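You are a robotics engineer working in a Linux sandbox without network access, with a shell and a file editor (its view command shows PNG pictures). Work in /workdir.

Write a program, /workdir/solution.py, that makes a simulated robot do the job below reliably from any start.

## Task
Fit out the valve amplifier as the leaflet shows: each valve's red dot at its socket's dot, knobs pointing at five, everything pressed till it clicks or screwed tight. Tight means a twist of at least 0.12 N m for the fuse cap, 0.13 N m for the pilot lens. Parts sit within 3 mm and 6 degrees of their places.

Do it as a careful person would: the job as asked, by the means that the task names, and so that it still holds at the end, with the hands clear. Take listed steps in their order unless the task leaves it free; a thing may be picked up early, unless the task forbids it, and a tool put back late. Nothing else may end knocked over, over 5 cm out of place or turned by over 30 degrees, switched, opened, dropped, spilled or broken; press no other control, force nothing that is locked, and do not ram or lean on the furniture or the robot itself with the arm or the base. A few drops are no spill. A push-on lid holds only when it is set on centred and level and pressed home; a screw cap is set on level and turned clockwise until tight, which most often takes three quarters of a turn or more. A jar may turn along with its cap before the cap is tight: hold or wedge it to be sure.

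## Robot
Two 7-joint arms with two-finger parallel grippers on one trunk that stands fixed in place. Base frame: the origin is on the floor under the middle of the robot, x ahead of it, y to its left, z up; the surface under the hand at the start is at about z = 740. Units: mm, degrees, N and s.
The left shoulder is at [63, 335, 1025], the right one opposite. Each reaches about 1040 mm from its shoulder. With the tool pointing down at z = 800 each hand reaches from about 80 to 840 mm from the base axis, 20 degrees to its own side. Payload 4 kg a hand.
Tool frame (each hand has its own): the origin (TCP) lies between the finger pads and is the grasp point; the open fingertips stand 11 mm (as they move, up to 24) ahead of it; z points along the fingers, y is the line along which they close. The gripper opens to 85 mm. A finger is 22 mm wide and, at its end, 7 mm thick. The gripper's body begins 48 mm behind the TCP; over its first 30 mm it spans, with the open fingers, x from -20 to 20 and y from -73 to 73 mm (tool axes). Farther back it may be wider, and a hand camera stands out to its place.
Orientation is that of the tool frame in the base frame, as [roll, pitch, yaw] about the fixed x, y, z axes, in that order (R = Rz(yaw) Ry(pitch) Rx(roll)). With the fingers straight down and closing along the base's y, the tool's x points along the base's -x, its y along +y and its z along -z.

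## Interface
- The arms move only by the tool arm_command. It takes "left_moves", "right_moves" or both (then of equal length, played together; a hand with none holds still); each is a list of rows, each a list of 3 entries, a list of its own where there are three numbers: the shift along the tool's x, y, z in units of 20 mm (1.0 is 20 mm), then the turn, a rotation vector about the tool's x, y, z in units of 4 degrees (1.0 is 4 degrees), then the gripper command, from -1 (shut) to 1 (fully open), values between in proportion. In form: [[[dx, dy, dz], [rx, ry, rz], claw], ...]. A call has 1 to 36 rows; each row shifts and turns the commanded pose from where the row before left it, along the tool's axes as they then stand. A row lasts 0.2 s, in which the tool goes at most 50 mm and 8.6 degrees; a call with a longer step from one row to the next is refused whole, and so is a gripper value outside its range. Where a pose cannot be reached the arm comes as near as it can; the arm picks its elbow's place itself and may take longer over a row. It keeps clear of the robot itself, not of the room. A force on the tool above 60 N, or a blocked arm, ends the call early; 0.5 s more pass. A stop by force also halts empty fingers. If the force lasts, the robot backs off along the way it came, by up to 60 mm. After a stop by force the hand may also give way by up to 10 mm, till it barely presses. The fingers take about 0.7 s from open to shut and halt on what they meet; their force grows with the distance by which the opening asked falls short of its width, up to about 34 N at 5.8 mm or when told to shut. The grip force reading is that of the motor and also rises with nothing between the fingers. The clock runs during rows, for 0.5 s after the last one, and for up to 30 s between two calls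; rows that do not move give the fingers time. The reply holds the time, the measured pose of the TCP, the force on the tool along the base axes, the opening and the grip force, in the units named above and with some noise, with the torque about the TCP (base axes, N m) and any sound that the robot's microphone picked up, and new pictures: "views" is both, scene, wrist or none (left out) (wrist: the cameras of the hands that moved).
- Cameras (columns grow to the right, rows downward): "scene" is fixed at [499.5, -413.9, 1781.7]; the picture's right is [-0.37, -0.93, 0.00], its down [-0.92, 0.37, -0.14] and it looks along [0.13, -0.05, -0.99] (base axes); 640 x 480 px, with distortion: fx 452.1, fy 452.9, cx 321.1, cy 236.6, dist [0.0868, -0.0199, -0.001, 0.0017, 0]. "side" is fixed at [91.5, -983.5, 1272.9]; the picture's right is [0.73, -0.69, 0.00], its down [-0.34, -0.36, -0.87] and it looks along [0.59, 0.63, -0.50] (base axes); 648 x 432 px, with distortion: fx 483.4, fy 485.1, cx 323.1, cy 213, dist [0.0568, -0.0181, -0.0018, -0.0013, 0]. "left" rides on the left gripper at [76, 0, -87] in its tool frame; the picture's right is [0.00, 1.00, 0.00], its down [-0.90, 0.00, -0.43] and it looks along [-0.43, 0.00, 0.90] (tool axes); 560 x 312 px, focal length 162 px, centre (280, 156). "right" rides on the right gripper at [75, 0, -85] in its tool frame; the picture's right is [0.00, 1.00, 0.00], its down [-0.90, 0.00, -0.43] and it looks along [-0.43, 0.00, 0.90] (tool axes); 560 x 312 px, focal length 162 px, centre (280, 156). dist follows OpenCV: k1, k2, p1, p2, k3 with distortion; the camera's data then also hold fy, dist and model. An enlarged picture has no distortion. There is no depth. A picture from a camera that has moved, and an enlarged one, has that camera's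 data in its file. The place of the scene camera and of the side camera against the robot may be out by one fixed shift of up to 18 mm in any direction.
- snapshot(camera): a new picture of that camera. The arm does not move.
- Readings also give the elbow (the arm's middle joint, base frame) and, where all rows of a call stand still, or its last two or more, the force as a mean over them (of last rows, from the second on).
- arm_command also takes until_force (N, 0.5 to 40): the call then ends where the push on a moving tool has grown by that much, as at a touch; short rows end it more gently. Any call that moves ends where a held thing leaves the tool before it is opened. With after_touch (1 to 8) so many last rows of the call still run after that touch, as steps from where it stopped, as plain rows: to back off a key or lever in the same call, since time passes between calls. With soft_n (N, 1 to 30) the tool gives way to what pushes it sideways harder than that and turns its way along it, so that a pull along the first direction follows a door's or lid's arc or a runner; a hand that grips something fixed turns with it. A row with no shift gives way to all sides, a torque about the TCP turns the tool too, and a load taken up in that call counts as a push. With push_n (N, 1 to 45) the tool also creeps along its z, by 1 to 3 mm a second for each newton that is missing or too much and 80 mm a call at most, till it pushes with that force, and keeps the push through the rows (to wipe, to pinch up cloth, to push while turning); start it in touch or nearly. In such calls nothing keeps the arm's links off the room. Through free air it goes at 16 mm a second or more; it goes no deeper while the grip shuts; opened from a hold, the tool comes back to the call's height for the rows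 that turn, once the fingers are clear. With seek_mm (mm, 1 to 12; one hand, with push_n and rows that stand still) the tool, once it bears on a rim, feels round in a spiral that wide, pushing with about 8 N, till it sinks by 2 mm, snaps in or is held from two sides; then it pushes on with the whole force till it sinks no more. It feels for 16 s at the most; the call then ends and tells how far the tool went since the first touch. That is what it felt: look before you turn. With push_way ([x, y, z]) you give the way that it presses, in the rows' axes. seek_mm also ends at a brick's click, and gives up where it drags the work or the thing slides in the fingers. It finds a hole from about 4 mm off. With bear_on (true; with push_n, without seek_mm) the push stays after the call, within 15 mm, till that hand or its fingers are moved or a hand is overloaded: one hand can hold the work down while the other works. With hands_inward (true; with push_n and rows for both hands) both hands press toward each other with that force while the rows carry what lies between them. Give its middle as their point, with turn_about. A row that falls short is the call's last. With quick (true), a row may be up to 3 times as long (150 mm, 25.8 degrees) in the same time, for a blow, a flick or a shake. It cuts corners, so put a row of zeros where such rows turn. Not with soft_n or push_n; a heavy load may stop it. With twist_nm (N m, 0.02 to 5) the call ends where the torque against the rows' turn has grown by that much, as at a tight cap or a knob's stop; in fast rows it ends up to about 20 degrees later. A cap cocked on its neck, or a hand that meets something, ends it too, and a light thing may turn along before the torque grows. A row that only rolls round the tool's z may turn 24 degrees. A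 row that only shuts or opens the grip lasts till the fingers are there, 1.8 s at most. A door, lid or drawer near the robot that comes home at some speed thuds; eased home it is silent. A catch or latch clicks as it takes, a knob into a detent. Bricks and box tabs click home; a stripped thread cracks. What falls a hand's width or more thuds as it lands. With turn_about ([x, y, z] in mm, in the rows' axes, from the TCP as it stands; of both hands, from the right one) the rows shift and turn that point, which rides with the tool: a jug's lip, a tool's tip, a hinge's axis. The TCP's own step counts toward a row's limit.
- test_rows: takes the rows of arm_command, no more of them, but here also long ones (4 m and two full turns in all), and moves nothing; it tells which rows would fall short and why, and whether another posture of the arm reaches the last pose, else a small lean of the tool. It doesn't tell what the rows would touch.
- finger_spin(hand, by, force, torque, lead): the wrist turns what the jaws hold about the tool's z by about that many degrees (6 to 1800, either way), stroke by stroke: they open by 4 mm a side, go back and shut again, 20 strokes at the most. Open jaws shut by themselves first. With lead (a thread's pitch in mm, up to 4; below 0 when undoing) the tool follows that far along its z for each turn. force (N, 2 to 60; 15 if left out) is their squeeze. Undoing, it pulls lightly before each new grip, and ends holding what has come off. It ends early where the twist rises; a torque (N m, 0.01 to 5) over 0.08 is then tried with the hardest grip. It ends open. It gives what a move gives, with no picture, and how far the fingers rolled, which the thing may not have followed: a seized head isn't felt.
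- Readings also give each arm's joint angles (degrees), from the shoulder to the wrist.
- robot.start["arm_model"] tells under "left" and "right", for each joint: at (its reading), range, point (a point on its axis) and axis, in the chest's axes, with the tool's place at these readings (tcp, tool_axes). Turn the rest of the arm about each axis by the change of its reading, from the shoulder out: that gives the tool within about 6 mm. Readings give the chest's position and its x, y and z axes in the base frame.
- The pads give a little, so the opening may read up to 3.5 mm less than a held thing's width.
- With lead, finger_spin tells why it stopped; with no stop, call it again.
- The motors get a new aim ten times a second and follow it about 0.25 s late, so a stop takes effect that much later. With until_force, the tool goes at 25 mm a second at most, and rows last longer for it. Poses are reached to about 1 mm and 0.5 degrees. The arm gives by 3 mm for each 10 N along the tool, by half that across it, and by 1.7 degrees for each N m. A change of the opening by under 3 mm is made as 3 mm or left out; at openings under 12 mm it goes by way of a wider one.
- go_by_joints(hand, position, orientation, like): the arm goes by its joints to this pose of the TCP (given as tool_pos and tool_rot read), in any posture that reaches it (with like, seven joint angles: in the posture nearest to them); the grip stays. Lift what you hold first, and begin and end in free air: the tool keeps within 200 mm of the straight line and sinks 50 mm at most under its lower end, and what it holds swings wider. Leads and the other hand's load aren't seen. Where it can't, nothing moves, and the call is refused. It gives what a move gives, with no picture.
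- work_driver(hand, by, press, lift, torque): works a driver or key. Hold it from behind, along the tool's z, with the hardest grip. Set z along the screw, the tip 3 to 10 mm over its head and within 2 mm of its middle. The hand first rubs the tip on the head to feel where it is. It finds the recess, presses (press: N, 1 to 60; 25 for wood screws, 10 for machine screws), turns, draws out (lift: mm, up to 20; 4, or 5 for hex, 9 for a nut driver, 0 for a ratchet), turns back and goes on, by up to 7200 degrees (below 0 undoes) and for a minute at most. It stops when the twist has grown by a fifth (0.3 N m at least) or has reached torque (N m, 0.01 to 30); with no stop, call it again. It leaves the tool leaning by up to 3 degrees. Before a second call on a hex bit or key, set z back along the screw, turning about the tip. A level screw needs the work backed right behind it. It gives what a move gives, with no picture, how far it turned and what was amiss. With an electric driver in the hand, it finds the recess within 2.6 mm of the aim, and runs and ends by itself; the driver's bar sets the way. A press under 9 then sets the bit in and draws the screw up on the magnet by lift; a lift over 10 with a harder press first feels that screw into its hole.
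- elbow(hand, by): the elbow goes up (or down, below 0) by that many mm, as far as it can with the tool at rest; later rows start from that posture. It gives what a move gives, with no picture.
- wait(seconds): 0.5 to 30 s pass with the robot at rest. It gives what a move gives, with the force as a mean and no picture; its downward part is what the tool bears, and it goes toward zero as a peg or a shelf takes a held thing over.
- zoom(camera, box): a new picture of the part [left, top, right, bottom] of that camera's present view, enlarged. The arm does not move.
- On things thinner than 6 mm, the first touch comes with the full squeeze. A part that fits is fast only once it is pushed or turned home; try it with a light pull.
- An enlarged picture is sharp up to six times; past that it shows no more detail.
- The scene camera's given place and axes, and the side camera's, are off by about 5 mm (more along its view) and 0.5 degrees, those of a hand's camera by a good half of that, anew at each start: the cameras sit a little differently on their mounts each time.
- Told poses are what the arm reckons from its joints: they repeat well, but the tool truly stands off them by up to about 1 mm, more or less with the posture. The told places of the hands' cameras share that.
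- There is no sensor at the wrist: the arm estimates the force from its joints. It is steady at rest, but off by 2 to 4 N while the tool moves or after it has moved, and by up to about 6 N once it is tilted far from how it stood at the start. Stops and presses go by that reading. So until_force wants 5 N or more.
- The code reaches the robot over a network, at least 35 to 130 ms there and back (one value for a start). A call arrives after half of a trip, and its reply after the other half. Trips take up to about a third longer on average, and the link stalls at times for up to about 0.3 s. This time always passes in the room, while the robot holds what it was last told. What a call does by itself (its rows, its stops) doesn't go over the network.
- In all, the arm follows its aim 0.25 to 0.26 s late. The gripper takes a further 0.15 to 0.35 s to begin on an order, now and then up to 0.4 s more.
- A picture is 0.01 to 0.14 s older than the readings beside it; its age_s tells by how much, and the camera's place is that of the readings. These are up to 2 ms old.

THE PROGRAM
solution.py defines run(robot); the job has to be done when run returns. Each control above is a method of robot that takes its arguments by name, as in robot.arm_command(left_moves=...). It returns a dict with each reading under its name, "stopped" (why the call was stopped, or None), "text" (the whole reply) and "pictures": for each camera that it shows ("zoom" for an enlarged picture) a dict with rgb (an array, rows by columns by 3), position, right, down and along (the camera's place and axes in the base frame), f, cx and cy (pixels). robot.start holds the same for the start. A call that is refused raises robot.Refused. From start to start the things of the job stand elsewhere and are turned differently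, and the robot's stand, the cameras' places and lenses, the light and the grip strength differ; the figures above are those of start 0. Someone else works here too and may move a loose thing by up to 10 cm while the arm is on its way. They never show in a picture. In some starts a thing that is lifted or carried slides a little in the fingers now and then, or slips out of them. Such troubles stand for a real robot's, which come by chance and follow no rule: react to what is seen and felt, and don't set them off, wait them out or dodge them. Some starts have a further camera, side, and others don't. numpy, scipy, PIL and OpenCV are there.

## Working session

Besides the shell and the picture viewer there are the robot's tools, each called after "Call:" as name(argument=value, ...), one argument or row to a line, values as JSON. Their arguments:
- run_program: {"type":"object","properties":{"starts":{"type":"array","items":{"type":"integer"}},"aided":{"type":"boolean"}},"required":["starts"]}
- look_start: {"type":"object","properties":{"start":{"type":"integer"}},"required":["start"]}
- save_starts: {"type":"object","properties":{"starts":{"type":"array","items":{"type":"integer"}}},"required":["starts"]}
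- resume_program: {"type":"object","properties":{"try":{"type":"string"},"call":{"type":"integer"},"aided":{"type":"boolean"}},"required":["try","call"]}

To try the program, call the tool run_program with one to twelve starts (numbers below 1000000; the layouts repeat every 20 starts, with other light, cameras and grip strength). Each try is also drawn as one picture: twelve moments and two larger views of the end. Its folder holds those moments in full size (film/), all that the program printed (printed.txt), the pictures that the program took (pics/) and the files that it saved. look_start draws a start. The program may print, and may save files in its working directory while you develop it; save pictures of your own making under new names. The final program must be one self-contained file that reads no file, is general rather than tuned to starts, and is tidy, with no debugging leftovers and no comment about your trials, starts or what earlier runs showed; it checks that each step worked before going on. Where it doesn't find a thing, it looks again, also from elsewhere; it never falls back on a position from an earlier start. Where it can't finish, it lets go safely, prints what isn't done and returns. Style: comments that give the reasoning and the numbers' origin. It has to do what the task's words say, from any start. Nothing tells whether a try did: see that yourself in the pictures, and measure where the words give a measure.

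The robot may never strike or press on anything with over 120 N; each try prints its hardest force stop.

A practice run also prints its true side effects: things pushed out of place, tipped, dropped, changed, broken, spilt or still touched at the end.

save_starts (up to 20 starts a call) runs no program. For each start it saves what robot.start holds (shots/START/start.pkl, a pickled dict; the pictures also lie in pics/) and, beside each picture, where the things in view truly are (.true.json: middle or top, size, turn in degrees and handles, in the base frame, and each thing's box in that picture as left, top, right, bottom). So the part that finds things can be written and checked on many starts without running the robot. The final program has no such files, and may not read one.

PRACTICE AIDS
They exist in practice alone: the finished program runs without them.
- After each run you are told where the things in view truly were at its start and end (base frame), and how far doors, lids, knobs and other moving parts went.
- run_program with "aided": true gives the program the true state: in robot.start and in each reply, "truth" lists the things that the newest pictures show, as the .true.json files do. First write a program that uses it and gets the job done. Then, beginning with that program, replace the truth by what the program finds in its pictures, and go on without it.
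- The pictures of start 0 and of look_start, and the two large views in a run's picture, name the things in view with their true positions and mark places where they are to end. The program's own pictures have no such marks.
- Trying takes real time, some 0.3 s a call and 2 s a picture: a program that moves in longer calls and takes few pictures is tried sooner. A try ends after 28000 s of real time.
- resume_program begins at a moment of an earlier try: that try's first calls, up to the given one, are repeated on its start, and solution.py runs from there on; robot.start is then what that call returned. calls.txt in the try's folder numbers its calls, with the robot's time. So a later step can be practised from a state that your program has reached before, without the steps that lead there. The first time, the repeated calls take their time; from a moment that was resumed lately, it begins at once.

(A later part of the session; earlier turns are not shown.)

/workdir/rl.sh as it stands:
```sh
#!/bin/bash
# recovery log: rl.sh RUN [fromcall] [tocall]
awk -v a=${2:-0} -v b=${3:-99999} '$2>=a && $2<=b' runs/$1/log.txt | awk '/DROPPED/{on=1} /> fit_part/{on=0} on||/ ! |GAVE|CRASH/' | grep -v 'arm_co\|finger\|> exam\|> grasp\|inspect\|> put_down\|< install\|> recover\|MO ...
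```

```bash
cd /workdir; for r in runs/04[5-9]* runs/05[2-8]* runs/06[02]*; do grep -h " finger " $r/log.txt | sed "s/{.*}//; s/  */ /g" | awk -v r=$r '{print substr(r,6), $0}' ; done | grep -v "rolled: 68[0-9]" | cut -c1-220
```

```text
047_start216  616 683 finger [ 678.1 -389.6 836.2] F [ 0.1 1.7 -1.3] w 28.8 ['fingers rolled: 720.0', 'strokes: 5']
047_start216  630 684 finger [ 677.6 -389.6 835.7] F [-0.2 -0.1 -1. ] w 28.5 ['fingers rolled: 181.0', 'strokes: 4', 'stopped: the twist at the wrist rose to the torque asked for']
052_start224  750 644 finger [ 728.4 -390.2 836.2] F [-0.3 2. 2. ] w 29.7 ['fingers rolled: 720.0', 'strokes: 5']
052_start224  769 645 finger [ 728. -390.5 836.4] F [-0.3 1.2 -0.5] w 29.7 ['fingers rolled: 144.0', 'strokes: 3', 'stopped: the twist at the wrist rose to the torque asked for']
052_start225  589 552 finger [ 678. -389.3 834.9] F [ 1.3 -0.7 -1.6] w 28.8 ['fingers rolled: 720.0', 'strokes: 5']
052_start225  603 553 finger [ 678.4 -389.2 834.8] F [ 1.1 0.1 -1.1] w 28.8 ['fingers rolled: 152.0', 'strokes: 3', 'stopped: the twist at the wrist rose to the torque asked for']
052_start226  677 638 finger [ 678.2 -390.5 838.4] F [-0.2 0.8 -2.1] w 28.8 ['fingers rolled: 720.0', 'strokes: 5']
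052_start226  702 639 finger [ 678. -390.1 837.6] F [-0.7 1.1 -1.6] w 28.8 ['fingers rolled: 332.0', 'strokes: 4', 'stopped: the twist at the wrist rose to the torque asked for']
052_start233  750 699 finger [ 678.3 -390.3 835. ] F [-1.4 2.1 -2. ] w 28.8 ['fingers rolled: 720.0', 'strokes: 5']
052_start233  763 700 finger [ 677.9 -390.4 835.3] F [ 0.8 1.7 -1.7] w 28.8 ['fingers rolled: 2.0', 'strokes: 2', 'stopped: the twist at the wrist rose to the torque asked for']
055_start229  727 721 finger [ 677.8 -390.2 834.8] F [-1. -1.1 -0.7] w 28.8 ['fingers rolled: 720.0', 'strokes: 5']
055_start229  737 722 finger [ 677.7 -389.7 835. ] F [-1.1 -1.3 -0.4] w 28.8 ['fingers rolled: 2.0', 'strokes: 2', 'stopped: the twist at the wrist rose to the torque asked for']
055_start229  780 740 finger [ 727.8 -389.9 835.6] F [-1. -1.3 -0.9] w 29.7 ['fingers rolled: 720.0', 'strokes: 5']
055_start229  794 741 finger [ 727.7 -389.7 834.9] F [-1.2 -1.5 -0.8] w 29.7 ['fingers rolled: 144.0', 'strokes: 3', 'stopped: the twist at the wrist rose to the torque asked for']
055_start234  853 802 finger [ 728.7 -390.2 835.3] F [ 1. -0.8 -1.2] w 29.6 ['fingers rolled: 720.0', 'strokes: 5']
055_start234  865 803 finger [ 729. -389.7 834.8] F [-0.1 -0.8 1.2] w 30.7 ['fingers rolled: 144.0', 'strokes: 3', 'stopped: the twist at the wrist rose to the torque asked for']
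057_start236  744 615 finger [ 727.8 -390.1 828.6] F [1.6 0.7 0.8] w 30.8 ['fingers rolled: 691.0', 'strokes: 6', 'stopped: the twist at the wrist rose to the torque asked for']
057_start237  645 519 finger [ 728.7 -389.4 834.3] F [-2.3 1.9 0.2] w 30.7 ['fingers rolled: 720.0', 'strokes: 5']
057_start237  655 520 finger [ 728.3 -389.8 834.6] F [-2.4 0.4 0.9] w 29.6 ['fingers rolled: 2.0', 'strokes: 2', 'stopped: the twist at the wrist rose to the torque asked for']
057_start239  653 529 finger [ 728.1 -388.6 833.1] F [ 0.5 1.1 -4.2] w 30.4 ['fingers rolled: 710.0', 'strokes: 7', 'stopped: the twist at the wrist rose to the torque asked for']
057_start240  745 566 finger [ 677.6 -389.6 835.6] F [-0.4 0.4 0.3] w 28.3 ['fingers rolled: 720.0', 'strokes: 5']
057_start240  762 567 finger [ 677.4 -389.7 835.7] F [-0.8 1.7 -0.1] w 28.3 ['fingers rolled: 152.0', 'strokes: 3', 'stopped: the twist at the wrist rose to the torque asked for']
057_start240  809 584 finger [ 727.6 -389.5 834.8] F [-0.9 0.8 -0.2] w 29.7 ['fingers rolled: 720.0', 'strokes: 5']
057_start240  824 585 finger [ 727.3 -388.7 834.8] F [-1.6 1.7 -0.7] w 30.8 ['fingers rolled: 144.0', 'strokes: 3', 'stopped: the twist at the wrist rose to the torque asked for']
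057_start241  738 611 finger [ 727.6 -390. 835.8] F [-3.4 0.3 -1.3] w 29.5 ['fingers rolled: 720.0', 'strokes: 6']
057_start241  749 612 finger [ 728.1 -390. 835.4] F [-2. -0.2 -1.3] w 29.5 ['fingers rolled: 143.0', 'strokes: 3', 'stopped: the twist at the wrist rose to the torque asked for']
057_start242  783 666 finger [ 728.3 -389.7 835.6] F [-0.2 0. 0.8] w 30.7 ['fingers rolled: 711.0', 'strokes: 7', 'stopped: the twist at the wrist rose to the torque asked for']
057_start243  665 553 finger [ 678.8 -390.8 836.3] F [0.7 0.3 0.2] w 15.9 ['fingers rolled: 720.0', 'strokes: 5']
057_start243  696 554 finger [ 678.3 -389.5 836.6] F [0.6 0.3 0.4] w 15.9 ['fingers rolled: 720.0', 'strokes: 5']
057_start243  723 555 finger [ 678.4 -390.7 842.8] F [0.6 0.3 0.6] w 0.0 ['fingers rolled: 370.0', 'strokes: 3', 'stopped: the grip shut on nothing']
057_start243  726 556 finger [ 678.4 -390.7 842.8] F [0.7 0.4 0.2] w 0.0 ['fingers rolled: 0.0', 'strokes: 0', 'stopped: the jaws are shut, and hold nothing']
058_start244 1054 652 finger [ 678.9 -389.9 837.5] F [-0.1 -0.3 0.4] w 28.9 ['fingers rolled: 720.0', 'strokes: 5']
058_start244 1067 653 finger [ 678.1 -389.9 837.7] F [0.3 0.2 0.1] w 28.9 ['fingers rolled: 152.0', 'strokes: 3', 'stopped: the twist at the wrist rose to the torque asked for']
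058_start244 1104 670 finger [ 728.7 -389.9 835.2] F [-0.4 -1.5 -0.1] w 30.7 ['fingers rolled: 708.0', 'strokes: 6', 'stopped: the twist at the wrist rose to the torque asked for']
058_start247  952 564 finger [ 678.6 -389.8 835.7] F [1.1 1.6 0.6] w 29.2 ['fingers rolled: 720.0', 'strokes: 5']
058_start247  968 565 finger [ 678.1 -389.7 835.8] F [0. 0.9 0.5] w 28.8 ['fingers rolled: 152.0', 'strokes: 3', 'stopped: the twist at the wrist rose to the torque asked for']
058_start247 1014 582 finger [ 727.8 -389.7 834.8] F [1.3 1.2 0.4] w 31.0 ['fingers rolled: 720.0', 'strokes: 5']
058_start247 1029 583 finger [ 728.5 -390. 834.8] F [1.5 1.2 0.8] w 29.5 ['fingers rolled: 144.0', 'strokes: 3', 'stopped: the twist at the wrist rose to the torque asked for']
058_start248 1150 734 finger [ 727.8 -389.6 836.4] F [ 1. 1.6 -2. ] w 29.7 ['fingers rolled: 720.0', 'strokes: 5']
058_start248 1165 735 finger [ 727.9 -389.6 836. ] F [ 4. 0.8 -2.1] w 29.7 ['fingers rolled: 96.0', 'strokes: 3', 'stopped: the twist at the wrist rose to the torque asked for']
058_start250 1026 596 finger [ 727.7 -390. 834.4] F [ 0.5 -1.7 0.5] w 30.4 ['fingers rolled: 720.0', 'strokes: 5']
058_start250 1035 597 finger [ 728.5 -390. 834.4] F [-0.2 -0.3 -0.5] w 29.6 ['fingers rolled: 2.0', 'strokes: 2', 'stopped: the twist at the wrist rose to the torque asked for']
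058_start251 1057 616 finger [ 728.1 -390.8 833.6] F [ 0.6 -2.1 -0.2] w 30.4 ['fingers rolled: 691.0', 'strokes: 6', 'stopped: the twist at the wrist rose to the torque asked for']
058_start254 1102 632 finger [ 728. -389.3 835.3] F [ 1.3 0.9 -1.8] w 29.9 ['fingers rolled: 720.0', 'strokes: 5']
058_start254 1115 633 finger [ 728.8 -389.5 834.2] F [ 0.1 2. -3.4] w 30.8 ['fingers rolled: 144.0', 'strokes: 3', 'stopped: the twist at the wrist rose to the torque asked for']
058_start255 1487 870 finger [ 728.2 -389.7 833.1] F [ 1.7 -0.7 -1.9] w 30.7 ['fingers rolled: 710.0', 'strokes: 7', 'stopped: the twist at the wrist rose to the torque asked for']
060_start259  696 549 finger [ 727.8 -389.3 834.5] F [0.6 1.5 0. ] w 30.5 ['fingers rolled: 720.0', 'strokes: 6']
060_start259  702 550 finger [ 727.7 -389.5 834.6] F [ 1.6 0.7 -2.1] w 29.5 ['fingers rolled: 2.0', 'strokes: 2', 'stopped: the twist at the wrist rose to the torque asked for']
060_start261  805 723 finger [ 677.4 -390.4 836.6] F [ 1.6 -0.7 -0.6] w 28.9 ['fingers rolled: 720.0', 'strokes: 5']
060_start261  816 724 finger [ 677.2 -390.4 837. ] F [ 0.9 -0.9 -1.1] w 28.9 ['fingers rolled: 1.0', 'strokes: 2', 'stopped: the twist at the wrist rose to the torque asked for']
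060_start262  782 674 finger [ 728.4 -391.2 834.2] F [1.8 1.1 1.7] w 30.7 ['fingers rolled: 720.0', 'strokes: 5']
060_start262  792 675 finger [ 728.7 -391.2 834.1] F [ 1.6 -1. 2.3] w 29.6 ['fingers rolled: 2.0', 'strokes: 2', 'stopped: the twist at the wrist rose to the torque asked for']
060_start264  854 704 finger [ 727.6 -389.9 833.3] F [ 0.2 -1.6 -2.7] w 30.5 ['fingers rolled: 720.0', 'strokes: 5']
060_start264  865 705 finger [ 727.7 -389.6 833.4] F [-0.2 -2.1 -3.3] w 29.5 ['fingers rolled: 21.0', 'strokes: 2', 'stopped: the twist at the wrist rose to the torque asked for']
060_start265  632 512 finger [ 677.5 -390.1 836.2] F [-0.1 -1.3 -1. ] w 28.9 ['fingers rolled: 720.0', 'strokes: 5']
060_start265  647 513 finger [ 677.4 -391.6 835.6] F [ 0. -1. 0.2] w 28.9 ['fingers rolled: 152.0', 'strokes: 3', 'stopped: the twist at the wrist rose to the torque asked for']
062_start269  897 839 finger [ 728.5 -390.1 834.4] F [-0.5 -0.6 -2.1] w 29.6 ['fingers rolled: 710.0', 'strokes: 7', 'stopped: the twist at the wrist rose to the torque asked for']
062_start270  929 770 finger [ 717.5 -407.3 834.8] F [-1. -1.4 -0.5] w 0.0 ['fingers rolled: 540.0', 'strokes: 4', 'stopped: the grip shut on nothing']
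062_start274  595 544 finger [ 678.2 -390.2 834.9] F [-0.6 0.4 -0.6] w 28.8 ['fingers rolled: 720.0', 'strokes: 5']
062_start274  605 545 finger [ 678.1 -390.1 835.2] F [-1.1 0.9 0.2] w 28.3 ['fingers rolled: 2.0', 'strokes: 2', 'stopped: the twist at the wrist rose to the torque asked for']grep: runs/045_start211/log.txt: No such file or directory
grep: runs/046_start211/log.txt: No such file or directory
grep: runs/048_start220/log.txt: No such file or directory
grep: runs/048_start221/log.txt: No such file or directory
grep: runs/048_start222/log.txt: No such file or directory
grep: runs/048_start223/log.txt: No such file or directory
grep: runs/049_start213/log.txt: No such file or directory
```

```bash
cd /workdir; cat > solution.py <<'E'
import numpy as np
def run(robot):
    s=robot.start
    print(s['right_tool_pos'],s['right_force'],s['right_width'])
    r=robot.finger_spin(hand="right", by=720, force=15, torque=0.2, lead=1)
    print(r['text'])
    robot.snapshot(camera='right')
E
sed -n 766,772p runs/062_start270/calls.txt | cut -c1-200
```

```text
766 1792.3 s arm_command
767 1795.9 s arm_command
768 1797.5 s arm_command
769 1798.7 s arm_command
770 1859.0 s finger_spin
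771 1861.2 s arm_command
772 1862.0 s arm_command
```

Call:
resume_program(
  try="062_start270",
  call=769,
)

```text
start 270: the program ran to its end; ended at 1859 s after 2 calls; force stops 0; side effects: none; picture: runs/063_start270/film.png
truly, at the start (base frame, mm): pilot bulb middle [794.0, -811.0, 752.0], turned 144.0 degrees; guard rail middle [782.0, -196.0, 814.0], turned -6.0 degrees; guard rail middle [830.0, -201.0, 814.0], turned -6.0 degrees; rectifier valve middle [705.0, -189.0, 791.0], turned -65.0 degrees; power valve middle [667.0, -113.0, 756.0], turned 100.0 degrees; power valve middle [475.0, -199.0, 756.0], turned -22.0 degrees; preamp valve middle [705.0, -245.0, 782.0], turned -120.0 degrees; shield can middle [507.0, -299.0, 754.0], turned -144.0 degrees; preamp valve middle [645.0, -245.0, 782.0], turned -45.0 degrees; shield can middle [599.0, -320.0, 754.0], turned -45.0 degrees; preamp valve middle [471.0, -263.0, 750.0], turned -56.0 degrees; shield can middle [594.0, -394.0, 754.0], turned -2.0 degrees; pointer knob middle [478.0, -410.0, 750.0], turned 132.0 degrees; pointer knob middle [514.0, -484.0, 750.0], turned 156.0 degrees; pointer knob middle [429.0, -541.0, 750.0], turned -121.0 degrees; fuse cap middle [487.0, -582.0, 750.0], turned 157.0 degrees
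truly, at the end (base frame, mm): pilot bulb middle [678.0, -391.0, 806.0], turned -159.0 degrees; guard rail middle [782.0, -196.0, 814.0], turned -6.0 degrees; guard rail middle [830.0, -201.0, 814.0], turned -6.0 degrees; rectifier valve middle [799.0, -441.0, 843.0], turned -85.0 degrees; power valve middle [795.0, -494.0, 845.0], turned -90.0 degrees; power valve middle [795.0, -545.0, 845.0], turned -90.0 degrees; preamp valve middle [734.0, -522.0, 823.0], turned -91.0 degrees; shield can middle [734.0, -522.0, 826.0], turned 45.0 degrees; preamp valve middle [734.0, -470.0, 823.0], turned -90.0 degrees; shield can middle [734.0, -574.0, 826.0], turned -90.0 degrees; preamp valve middle [734.0, -574.0, 823.0], turned -90.0 degrees; shield can middle [734.0, -470.0, 826.0], turned 43.0 degrees; pointer knob middle [478.0, -410.0, 750.0], turned 132.0 degrees; pointer knob middle [514.0, -484.0, 750.0], turned 156.0 degrees; pointer knob middle [451.0, -529.0, 750.0], turned 142.0 degrees; fuse cap middle [728.0, -390.0, 807.0], turned 40.0 degrees
[729.9, -390.4, 832.2] [0.6, -1.5, 0.1] 28.4
clock: 1859.0
left_tool_pos: [380.6, 480.0, 1080.1]
left_tool_rot: [179.9, 0.0, 180.0]
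left_force: [-0.7, 0.1, -2.1]
left_mean force: [-0.82, 0.14, -2.15]
left_wrist_torque: [0.05, -0.21, -0.03]
left_width: 85.3
left_finger_force: 0.1
left_joint angles: [-83.9, 27.0, -88.1, 92.3, 27.1, 87.1, 174.5]
left_elbow: [68.1, 516.1, 1402.0]
right_tool_pos: [717.3, -407.3, 834.9]
right_tool_rot: [179.0, -0.5, -122.5]
right_force: [-1.0, -1.4, -0.5]
right_mean force: [-0.95, -1.46, -0.53]
right_wrist_torque: [0.02, -0.07, 0.09]
right_width: 0.0
right_finger_force: 32.8
right_joint angles: [1.1, 61.2, 23.4, 46.4, -20.8, 76.7, -106.4]
right_elbow: [429.9, -329.1, 1225.1]
chest position: [-0.0, -0.0, 1024.9]
chest axes: [[1.0, 0.0, 0.0], [0.0, 1.0, 0.0], [0.0, 0.0, 1.0]]
fingers rolled: 540.0
strokes: 4
stopped: the grip shut on nothing
```

```bash
cd /workdir; cat > solution.py <<'E'
def run(robot):
    robot.snapshot(camera='right')
E
ls runs/063_start270/film; awk '$2>=560 && $2<=760' runs/062_start270/log.txt | grep -v 'elbow' | sed 's/  */ /g' | cut -c1-170 | head -60
```

```text
00_0s.png
01_52s.png
02_109s.png
03_177s.png
04_285s.png
05_397s.png
06_632s.png
07_825s.png
08_1036s.png
09_1278s.png
10_1496s.png
11_1859s.png
 670 562 > inspect shield can [ 735.1 -522.1 826.3] yaw-0.0 s0.00
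 672 564 < inspect shield can [ 735.1 -522.1 826.3] yaw-0.0 s0.00
 672 564 < install True
 672 564 > fit_part shield can [ 735.1 -574.1 826.3] yaw-0.0 s0.00
 673 564 > restage shield can [ 600.5 -319.5 754.8] L-45 s1.42 ([-19.5 -5.2 35.9], A[15. 70. 0.], 29.00, 41.00)
 673 564 > grasp shield can [ 600.5 -319.5 754.8] L-45 s1.42 ([-19.5 -5.2 35.9], A[15. 70. 0.], 29.00, 41.00)
 676 569 arm_co {'until_force': 8} [ 602.5 -329.1 773.8] F [-0.2 -1.6 -0.2] w 40.8 []
 676 570 > put_down
 685 577 arm_co {'until_force': 5} [ 416. -613.9 776.1] F [ 4.6 -2. 0.1] w 27.5 ['stopped in row 17 (right hand): the force on the tool changed by as much as was asked; t
 686 580 > examine shield can [ 421.1 -594.9 768.3] yaw60.0 s0.00
 689 584 < examine shield can [ 421.6 -594.6 768.3] yaw60.0 s1.24
 691 584 > install shield can [ 421.6 -594.6 768.3] yaw60.0 s1.24 ([-1. 1.7 53.8], A[-60. 8. 0.], 29, 49.00) shield can [ 735.1 -574.1 826.3] yaw-0.0 s0.00
 691 584 > grasp shield can [ 421.6 -594.6 768.3] yaw60.0 s1.24 ([-1. 1.7 53.8], A[-60. 8. 0.], 29, 49.00)
 693 589 arm_co {'until_force': 8} [ 419. -594.8 794.1] F [ 0.5 -0.6 -0.3] w 49.1 []
 696 592 arm_co {'until_force': 8} [ 733. -575.4 909.5] F [ 0. -1.1 -1.1] w 28.4 []
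 699 593 arm_co {'until_force': 6.0} [ 732.9 -575.4 853.6] F [ 1.6 -0.9 1.5] w 28.4 ['stopped in row 32 (right hand): the force on the tool changed by as much as was aske
 701 594 arm_co {'push_n': 22, 'soft_n': 2} [ 732.9 -575.1 852.2] F [ 0. -0.4 21.6] w 28.4 ['heard: snap']
 704 598 > inspect shield can [ 735.1 -574.1 826.3] yaw-0.0 s0.00
 705 600 < inspect shield can [ 734.5 -574.5 826.3] yaw-0.1 s0.00
 705 600 < install True
 705 600 > fit_part pilot bulb [ 679.2 -390.1 806.3] yaw-0.0 s0.00
 707 600 > install pilot bulb [ 795.1 -810.9 752.8] yaw0.0 s1.50 ([-10.2 5.9 37.1], A[-30. 34. 0.], 10.50, 30.50) pilot bulb [ 679.2 -390.1 806.3] yaw-0.0 s0.00
 707 600 > grasp pilot bulb [ 795.1 -810.9 752.8] yaw0.0 s1.50 ([-10.2 5.9 37.1], A[-30. 34. 0.], 10.50, 30.50)
 709 605 arm_co {'until_force': 8} [ 785.3 -805. 777.6] F [ 1.2 -0.3 -1.8] w 30.8 []
 712 608 arm_co {'until_force': 8} [ 669.2 -396. 844.7] F [ 2.9 -0.6 -0.6] w 10.5 []
 714 609 arm_co {'until_force': 6.0} [ 669.6 -396. 831.1] F [ 1.5 -1.5 4.4] w 10.5 []
 716 610 arm_co {'push_n': 10, 'soft_n': 2} [ 669.4 -396. 831. ] F [ 1.7 -1. 9.9] w 10.5 []
 718 614 > inspect pilot bulb [ 679.2 -390.1 806.3] yaw-0.0 s0.00
 720 616 < inspect pilot bulb [ 679.4 -390.5 806.3] yaw-0.0 s0.00
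 720 616 < install True
 720 616 > fit_part fuse [ 729.2 -390.1 798.3] yaw-0.0 s0.00
 721 616 > install fuse [ 572.9 -736.7 760.3] yaw0.0 s1.68 ([ 0. 0. 48.6], A[-45. 0. 0.], 6.30, 26.30) fuse [ 729.2 -390.1 798.3] yaw-0.0 s0.00
 721 616 > grasp fuse [ 572.9 -736.7 760.3] yaw0.0 s1.68 ([ 0. 0. 48.6], A[-45. 0. 0.], 6.30, 26.30)
 724 621 arm_co {'until_force': 8} [ 572.8 -736.7 792.9] F [-0.4 0.1 0.8] w 26.5 []
 725 624 DROPPED fuse row 2 of 17 [ 629.1 -613. 832.7]
 725 624 ! install the held thing left the tool
 725 624 > recover the held thing left the tool
 726 626 > look_again (fuse [ 629.1 -613. 832.7] yaw16.1 s0.00)
 729 628 STOCK missing {'fuse': 1}
 729 628 > find_fallen fuse (pic) [ 629.1 -613. 832.7]
 731 628 > examine fuse [ 603.4 -671.1 756.3] yaw0.0 s0.00
 741 639 < examine fuse [ 603.7 -670.6 743.4] L-115 s1.37
 741 639 > restage fuse [ 603.7 -670.6 743.4] L-115 s1.37 ([-24.1 0. 27.2], A[ 0. 45. 0.], 6.20, 26.20)
 741 639 > grasp fuse [ 603.7 -670.6 743.4] L-115 s1.37 ([-24.1 0. 27.2], A[ 0. 45. 0.], 6.20, 26.20)
 745 643 > examine fuse [ 603.7 -670.6 743.4] L-115 s1.37
 760 655 < examine fuse [ 603.3 -670.8 743.4] L-115 s1.30
 763 659 arm_co {'until_force': 8} [ 598.8 -680.4 767.2] F [ 3.2 -1.3 -0.5] w 26.5 []
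 763 660 arm_co {'until_force': 5} [ 599. -680.7 765.1] F [ 2.4 -1.5 2.2] w 26.5 []
 764 662 > put_down
 768 666 arm_co {'until_force': 5} [ 437.5 -579.3 767.5] F [-3.6 -1.4 1.3] w 5.9 ['stopped in row 17 (right hand): the force on the tool changed by as much as was asked; 
 770 669 > examine fuse [ 421.1 -594.9 756.3] yaw-135.0 s0.00
 782 679 < examine fuse [ 421.9 -595.6 756.3] yaw-135.0 s1.38
 784 679 > install fuse [ 421.9 -595.6 756.3] yaw-135.0 s1.38 ([ 0. 0. 48.6], A[105. 0. 0.], 6.30, 26.30) fuse [ 729.2 -390.1 798.3] yaw-0.0 s0.00
 784 679 > grasp fuse [ 421.9 -595.6 756.3] yaw-135.0 s1.38 ([ 0. 0. 48.6], A[105. 0. 0.], 6.30, 26.30)
 787 684 arm_co {'until_force': 8} [ 421.7 -596. 788.9] F [-0.4 -0.6 0.4] w 25.9 []
 790 687 arm_co {'until_force': 8} [ 729.5 -390.6 855.7] F [ 0.1 -1.5 0.3] w 6.5 []
 792 688 arm_co {'until_force': 6.0} [ 729.4 -390.2 831.5] F [-2.2 -1.5 5.6] w 6.5 []
 794 689 arm_co {'push_n': 8, 'soft_n': 2} [ 729.4 -390.4 831.4] F [-2.2 -0.8 8. ] w 6.5 []
 796 693 > inspect fuse [ 729.2 -390.1 798.3] yaw-0.0 s0.00
 797 695 < inspect fuse [ 729.2 -389.9 798.3] yaw-0.0 s0.00
```

Call:
resume_program(
  try="062_start270",
  call=769,
)

```text
start 270: the program ran to its end; ended at 1799 s after 1 calls; force stops 0; side effects: none; picture: runs/064_start270/film.png
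truly, at the start (base frame, mm): pilot bulb middle [794.0, -811.0, 752.0], turned 144.0 degrees; guard rail middle [782.0, -196.0, 814.0], turned -6.0 degrees; guard rail middle [830.0, -201.0, 814.0], turned -6.0 degrees; rectifier valve middle [705.0, -189.0, 791.0], turned -65.0 degrees; power valve middle [667.0, -113.0, 756.0], turned 100.0 degrees; power valve middle [475.0, -199.0, 756.0], turned -22.0 degrees; preamp valve middle [705.0, -245.0, 782.0], turned -120.0 degrees; shield can middle [507.0, -299.0, 754.0], turned -144.0 degrees; preamp valve middle [645.0, -245.0, 782.0], turned -45.0 degrees; shield can middle [599.0, -320.0, 754.0], turned -45.0 degrees; preamp valve middle [471.0, -263.0, 750.0], turned -56.0 degrees; shield can middle [594.0, -394.0, 754.0], turned -2.0 degrees; pointer knob middle [478.0, -410.0, 750.0], turned 132.0 degrees; pointer knob middle [514.0, -484.0, 750.0], turned 156.0 degrees; pointer knob middle [429.0, -541.0, 750.0], turned -121.0 degrees; fuse cap middle [487.0, -582.0, 750.0], turned 157.0 degrees
truly, at the end (base frame, mm): guard rail middle [782.0, -196.0, 814.0], turned -6.0 degrees; guard rail middle [830.0, -201.0, 814.0], turned -6.0 degrees; rectifier valve middle [795.0, -443.0, 838.0], turned -90.0 degrees; power valve middle [795.0, -494.0, 845.0], turned -90.0 degrees; power valve middle [795.0, -545.0, 845.0], turned -90.0 degrees; shield can middle [734.0, -522.0, 826.0], turned 45.0 degrees; shield can middle [734.0, -574.0, 826.0], turned -90.0 degrees; shield can middle [734.0, -470.0, 826.0], turned 43.0 degrees; pointer knob middle [478.0, -410.0, 750.0], turned 132.0 degrees; pointer knob middle [514.0, -484.0, 750.0], turned 156.0 degrees; pointer knob middle [451.0, -529.0, 750.0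], turned 142.0 degrees; fuse cap middle [728.0, -390.0, 809.0], turned -167.0 degrees; pilot lens middle [678.0, -390.0, 811.0], turned 108.0 degrees; valve amplifier chassis middle [740.0, -490.0, 798.0], turned -90.0 degrees; valve rack middle [644.0, -215.0, 750.0], turned -90.0 degrees; rail block middle [806.0, -199.0, 752.0], turned -96.0 degrees
```

View /workdir/runs/063_start270/film.png

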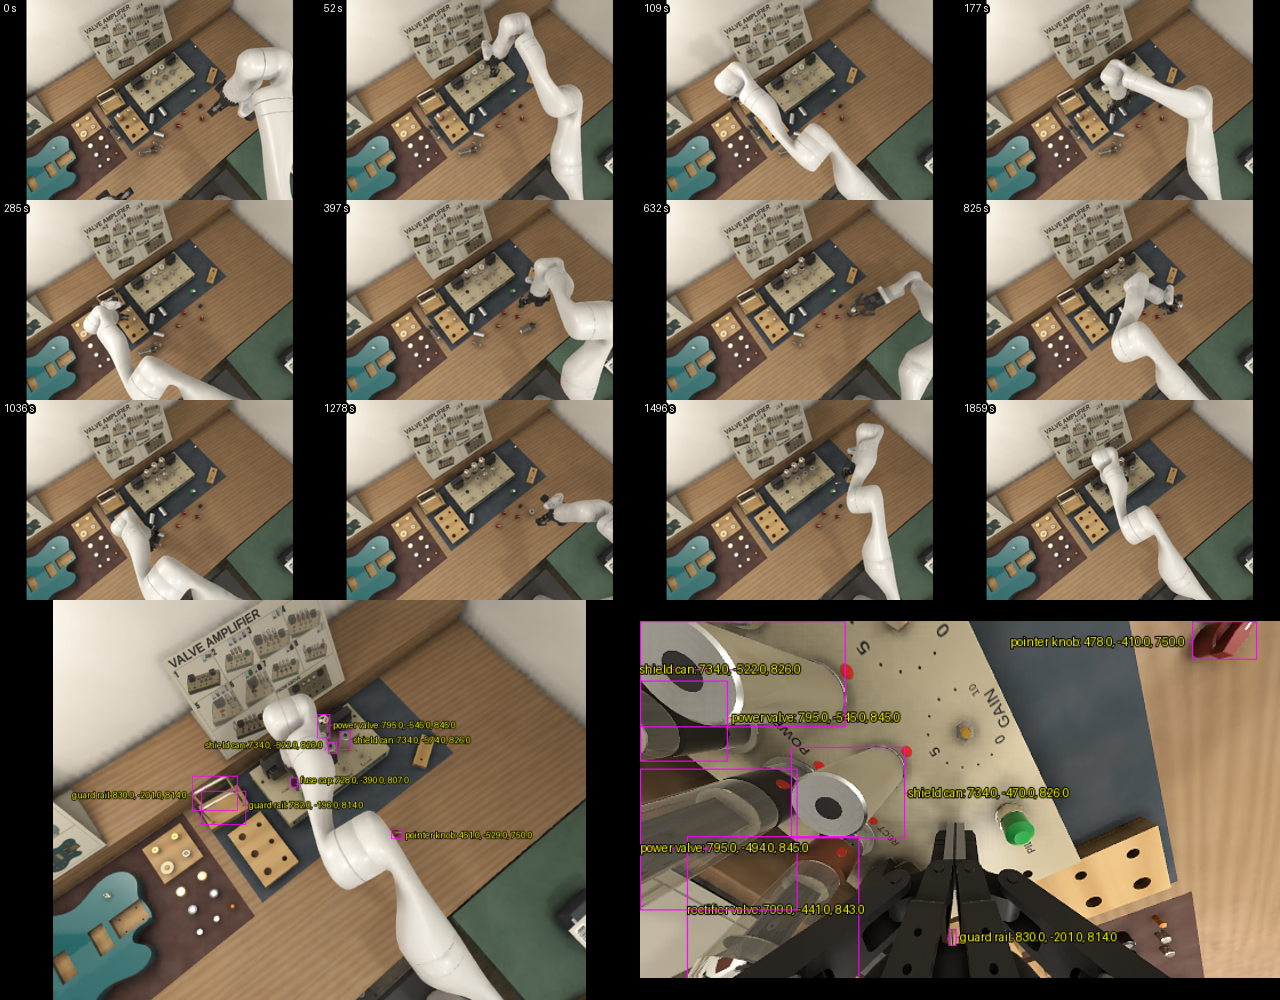

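```bash
cd /workdir; for r in runs/05[5-8]* runs/06[02]*; do grep -h finger_spin -B3 $r/elbow.txt | awk -v r=$r '/finger_spin/{if(p!="finger_spin") printf "%s %s %s x%.0f touch %.1f open %.1f start %.1f end %.1f\n", substr(r,6,3) substr(r,15),$1,(x<700?"lens":"cap"),x,z3,z2,z,$5} {p=$2} /arm_com/{x=$3;z3=z2;z2=z;z=$5}'; done | sort -k10,10n | awk 'NR<=14 || NR%10==0'; grep -c . runs/062_start270/calls.txt; head -3 runs/062_start270/calls.txt; sed -n 767,769p runs/062_start270/calls.txt
```

```text
057236 615 cap x728 touch 832.0 open 832.0 start 830.6 end 828.6
058246 619 cap x728 touch 832.8 open 832.7 start 831.6 end 829.7
062270 770 cap x730 touch 832.3 open 832.2 start 832.0 end 834.8
060253 642 lens x677 touch 834.3 open 834.2 start 834.2 end 832.9
057240 584 cap x726 touch 835.1 open 835.0 start 835.1 end 834.8
058249 695 cap x727 touch 835.2 open 835.1 start 835.2 end 835.6
058251 616 cap x727 touch 835.2 open 835.1 start 835.3 end 833.6
058245 544 cap x728 touch 831.7 open 831.2 start 835.4 end 834.2
058255 870 cap x728 touch 835.1 open 835.1 start 835.4 end 833.1
057238 574 cap x729 touch 832.0 open 831.9 start 835.6 end 833.5
062274 567 cap x728 touch 835.6 open 835.5 start 835.7 end 834.2
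057239 529 cap x728 touch 832.6 open 832.5 start 835.8 end 833.1
060264 704 cap x729 touch 835.7 open 835.6 start 835.8 end 833.3
060265 530 cap x728 touch 831.9 open 831.8 start 835.8 end 833.7
057241 611 cap x727 touch 835.9 open 835.9 start 836.2 end 835.8
062269 839 cap x729 touch 832.7 open 832.7 start 836.3 end 834.4
055230 531 cap x727 touch 836.8 open 836.7 start 836.6 end 833.7
058251 594 lens x677 touch 833.2 open 833.2 start 836.8 end 835.6
055234 784 lens x678 touch 834.6 open 834.5 start 837.2 end 834.2
060263 648 lens x677 touch 834.6 open 834.6 start 837.4 end 835.3
060261 723 lens x676 touch 833.6 open 833.6 start 837.9 end 836.6
1769
1 5.2 s arm_command
2 12.1 s arm_command
3 13.3 s arm_command
767 1795.9 s arm_command
768 1797.5 s arm_command
769 1798.7 s arm_command
```

```bash
cd /workdir; G=elbow W=190 ./rl.sh 062_start268 1090 1260 | head -24; echo; G=elbow W=170 ./rl.sh 062_start272 850 980 | head -24; cat dev/t62.py | head -30
```

```text
1093 DROPPED fuse row 7 of 16 [697.7 -470.7 868.6]
1093 ! install DROP
1095 > look_again (fuse [697.7 -470.7 868.6] yaw23.1)
1097 STOCK missing {fuse: 1}
1097 > find_fallen fuse (pic) [697.7 -470.7 868.6]
1155 STOCK missing {fuse: 1}
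1155 > find_fallen fuse (pic, pic, pic, pic, pic, pic, pic, pic) [697.7 -470.7 868.6]
1240 < examine fuse [749.8 13.3 759.1] yaw-0.9 s0.62
1240 STOCK missing {}
1240 > install fuse [749.8 13.3 759.1] yaw-0.9 s0.62 ([-2.2 2.2 50.4], A[-45. 8. -0.], 6.30, 18.30) fuse [728.1 -389.9 798.3] yaw0.0
1248 < examine fuse [752.5 13.9 759.1] yaw-0.9 s1.15
1248 ! grasp the fuse is no longer where it was
1248 ! install the fuse is no longer where it was
1248 > look_again (fuse [749.8 13.3 759.1] yaw-0.9 s0.62)
1250 STOCK missing {fuse: 1}

856 DROPPED fuse cap row 1 of 19 [765.2 -704.2 826.7]
856 ! put_down DROP
856 ! restage DROP
858 > look_again (fuse cap [765.2 -704.2 826.7] yaw15.0)
866 ! examine the camera cant get there
866 ! look_again the camera cant get there
866 ! recover the camera cant get there
866 > look_again (fuse cap [830.1 -760.4 750.2] yaw0.0 s1.34)
874 ! examine the camera cant get there
874 ! look_again the camera cant get there
874 ! recover the camera cant get there
874 > look_again (fuse cap [829.3 -760.9 750.2] yaw0.0 s1.32)
882 ! examine the camera cant get there
882 ! look_again the camera cant get there
882 ! recover the camera cant get there
882 > look_again (fuse cap [828.1 -763.1 750.2] yaw0.0 s1.32)
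890 ! examine the camera cant get there
890 ! look_again the camera cant get there
890 ! recover the camera cant get there
890 > look_again (fuse cap [829.1 -761.1 750.2] yaw0.0 s1.35)
898 ! examine the camera cant get there
898 ! look_again the camera cant get there
898 ! recover the camera cant get there
898 > look_again (fuse cap [829.6 -761.4 750.2] yaw0.0 s1.34)
from t19 import *
for kind,d,az in [('cap',968,0),('cap',985,0),('cap',930,0),('bulb',950,0),('lens',900,0),('lens',900,45),('lens',940,20),('lens',940,90),('lens',940,135),('lens',940,180),('fuse',900,50)]:
    J=ck('055_start228/ck_765.pkl'); J.__class__=Dry; J.arm.__class__=DryArm; J.shifted=set(); J.dead_ends=[]; B=J.bench; t0=time.time()
    cap=B.parts(CAP)[0]; out=azimuth_of(cap.middle-J.arm.shoulder); p=vec(*(J.arm.shoulder+level(out)*d)[:2],B.level)
    sh={'cap':CAP,'bulb':BULB,'lens':LENS,'fuse':FUSE}[kind]
    B.replace(cap,upright(sh,p,0) if kind in('cap','bulb') else lying(sh,p,out+az))
    home=J.home_of(sh,FUSE_HOLDER); print(kind,d,az)
    for k in range(6):
        J.note=''
        try: move,*args=J.plan(home); J.was_lying=not args[0].standing; A=angles_of(args[0].axes@args[1].axes).round() if move.__name__!='nudge' else ''; r=move(*args)
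        except Trouble as e: print('  FAIL',e); break
        print('  ',move.__name__,args[0].shape.name,args[0].middle[:2].round(),A,J.note,'%.0fs'%(time.time()-t0),flush=True)
        if r: break
```

```bash
cd /workdir; for p in "060_start253 417 440" "060_start256 506 528" "060_start264 417 436" "057_start240 378 400" "055_start229 529 550"; do set -- $p; echo == $1; awk -v a=$2 -v b=$3 '$2>=a && $2<=b' runs/$1/log.txt | grep 'arm_co\|INHAND' | sed 's/  */ /g' | cut -c1-150 | tail -4; d=$(grep -m1 'arm_co.*left the tool' runs/$1/log.txt | awk '{print $2}'); awk -v d=$d '$1>=d-5 && $1<=d {print $1,$2,$3,$4,$5,"A",$6,$7,$8,"q",$16,$17,$18}' runs/$1/elbow.txt;  awk -v d=$d '$1>=d-5 && $1<=d {printf $2" "}' runs/$1/calls.txt; echo; done
```

```text
== 060_start253
 547 434 arm_co {'until_force': 8} [ 459.4 -192.1 769. ] F [ 0.7 0.4 -1.2] w 48.6 []
 552 439 arm_co {} [ 432.9 -587.9 827.2] F [-3.3 -2.1 0.1] w 0.0 ['stopped in row 3 (right hand): the held thing left the tool; the commanded pose is 
434 arm_command 459.4 -192.1 769.0 A -79.8 -28.0 0.1 q -49.9 42.9 -35.9
435 arm_command 459.5 -192.1 769.1 A -79.8 -28.0 0.1 q -49.9 42.9 -35.9
436 arm_command 438.6 -503.0 832.7 A -134.7 42.4 -0.0 q -9.9 67.9 -111.1
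437 elbow 439.0 -502.5 832.9 A -134.6 42.4 0.1 q 18.2 69.6 -137.6
438 arm_command 434.1 -571.2 829.1 A -146.9 58.2 -0.4 q 17.6 88.0 -136.6
439 arm_command 432.9 -587.9 827.2 A -149.9 61.9 -0.0 q 17.6 92.8 -136.2
953.8 955.2 960.2 962.1 963.9 965.2 
== 060_start256
 607 525 arm_co {'until_force': 8} [ 437.7 -555.4 768.2] F [-1.9 -4.3 1.7] w 49.3 []
 609 527 arm_co {} [ 441.1 -556.4 817.1] F [ 0.5 0. -1.6] w 0.0 ['stopped in row 17 (right hand): the held thing left the tool; the commanded pose is 
522 arm_command 437.3 -555.3 810.5 A -134.7 -28.4 -0.3 q -70.9 74.5 -26.9
523 elbow 437.5 -555.3 810.9 A -134.6 -28.4 -0.2 q -55.4 52.8 -38.8
524 arm_command 437.2 -555.3 801.2 A -134.6 -27.8 -0.0 q -56.3 51.3 -37.8
525 arm_command 437.7 -555.4 768.2 A -134.6 -27.8 -0.0 q -60.0 48.2 -33.2
526 arm_command 437.7 -555.5 768.3 A -134.6 -27.8 -0.0 q -60.0 48.2 -33.2
527 arm_command 441.1 -556.4 817.1 A -63.1 -25.0 0.0 q -20.1 75.2 -11.8
1122.0 1124.1 1125.3 1127.7 1129.7 1133.5 
== 060_start264
 535 433 arm_co {'until_force': 8} [ 488.1 -219. 767.9] F [ 1.1 -0.8 -1.6] w 49.2 []
 537 435 arm_co {} [ 478.3 -331.7 830.6] F [ 0.7 -0.1 -0.8] w 0.0 ['stopped in row 13 (right hand): the held thing left the tool; the commanded pose i
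430 arm_command 538.3 -286.8 832.8 A 29.9 -10.2 -0.1 q 28.9 65.9 0.1
431 arm_command 488.3 -218.7 813.2 A -9.8 -27.7 0.3 q 10.3 77.9 -30.0
432 arm_command 488.5 -218.7 801.6 A -10.3 -27.9 -0.2 q 10.4 77.0 -30.4
433 arm_command 488.1 -219.0 767.9 A -10.3 -28.0 -0.2 q 11.0 73.5 -30.1
434 arm_command 488.3 -219.0 768.1 A -10.3 -27.9 -0.2 q 11.0 73.5 -30.1
435 arm_command 478.3 -331.7 830.6 A -56.1 1.4 0.1 q 9.9 38.3 -65.5
952.8 955.8 957.0 959.3 961.4 964.6 
== 057_start240
 490 393 arm_co {'until_force': 8} [ 554.6 -437.6 767.8] F [-1.3 1.9 -0.7] w 49.2 []
 492 395 arm_co {} [ 548.4 -447. 814.8] F [-1.3 2.4 -0.8] w 0.0 ['stopped in row 6 (right hand): the held thing left the tool; the commanded pose is n
390 arm_command 526.2 -535.9 833.1 A -29.9 -10.2 -0.2 q 8.9 66.3 -12.4
391 arm_command 555.4 -437.8 810.6 A 108.9 -28.0 -0.1 q 66.6 50.3 51.9
392 arm_command 554.3 -438.0 800.5 A 108.9 -28.0 -0.0 q 67.8 49.4 50.3
393 arm_command 554.6 -437.6 767.8 A 108.9 -28.0 -0.0 q 72.4 47.6 45.1
394 arm_command 554.5 -437.6 767.8 A 108.9 -27.9 0.0 q 72.4 47.6 45.1
395 arm_command 548.4 -447.0 814.8 A 92.9 -27.8 -0.1 q 57.7 57.9 46.7
888.6 894.5 895.7 898.2 900.1 901.8 
== 055_start229
 546 534 arm_co {'until_force': 8} [ 592.7 -382.8 773.4] F [-0.5 -1.1 0.6] w 49.3 []
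 555 540 arm_co {} [ 461.6 -526.9 824.9] F [-2.5 2.6 1.3] w 0.0 ['stopped in row 5 (right hand): the held thing left the tool; the commanded pose is n
535 arm_command 592.7 -382.7 773.5 A 43.5 -19.8 -14.9 q 35.9 59.9 10.2
536 arm_command 500.9 -483.3 835.7 A -78.2 41.9 -4.7 q 16.6 27.7 -94.4
537 elbow 501.1 -484.1 835.4 A -78.7 41.4 -4.7 q 55.4 43.4 -129.2
538 arm_command 488.1 -498.0 832.9 A -95.5 50.3 -3.5 q 47.1 55.9 -137.0
539 arm_command 475.0 -512.8 829.0 A -113.0 59.2 -1.6 q 38.5 71.3 -141.2
540 arm_command 461.6 -526.9 824.9 A -130.4 67.7 -0.5 q 30.1 88.5 -141.3
1084.4 1091.4 1093.7 1095.5 1097.2 1098.5 
```

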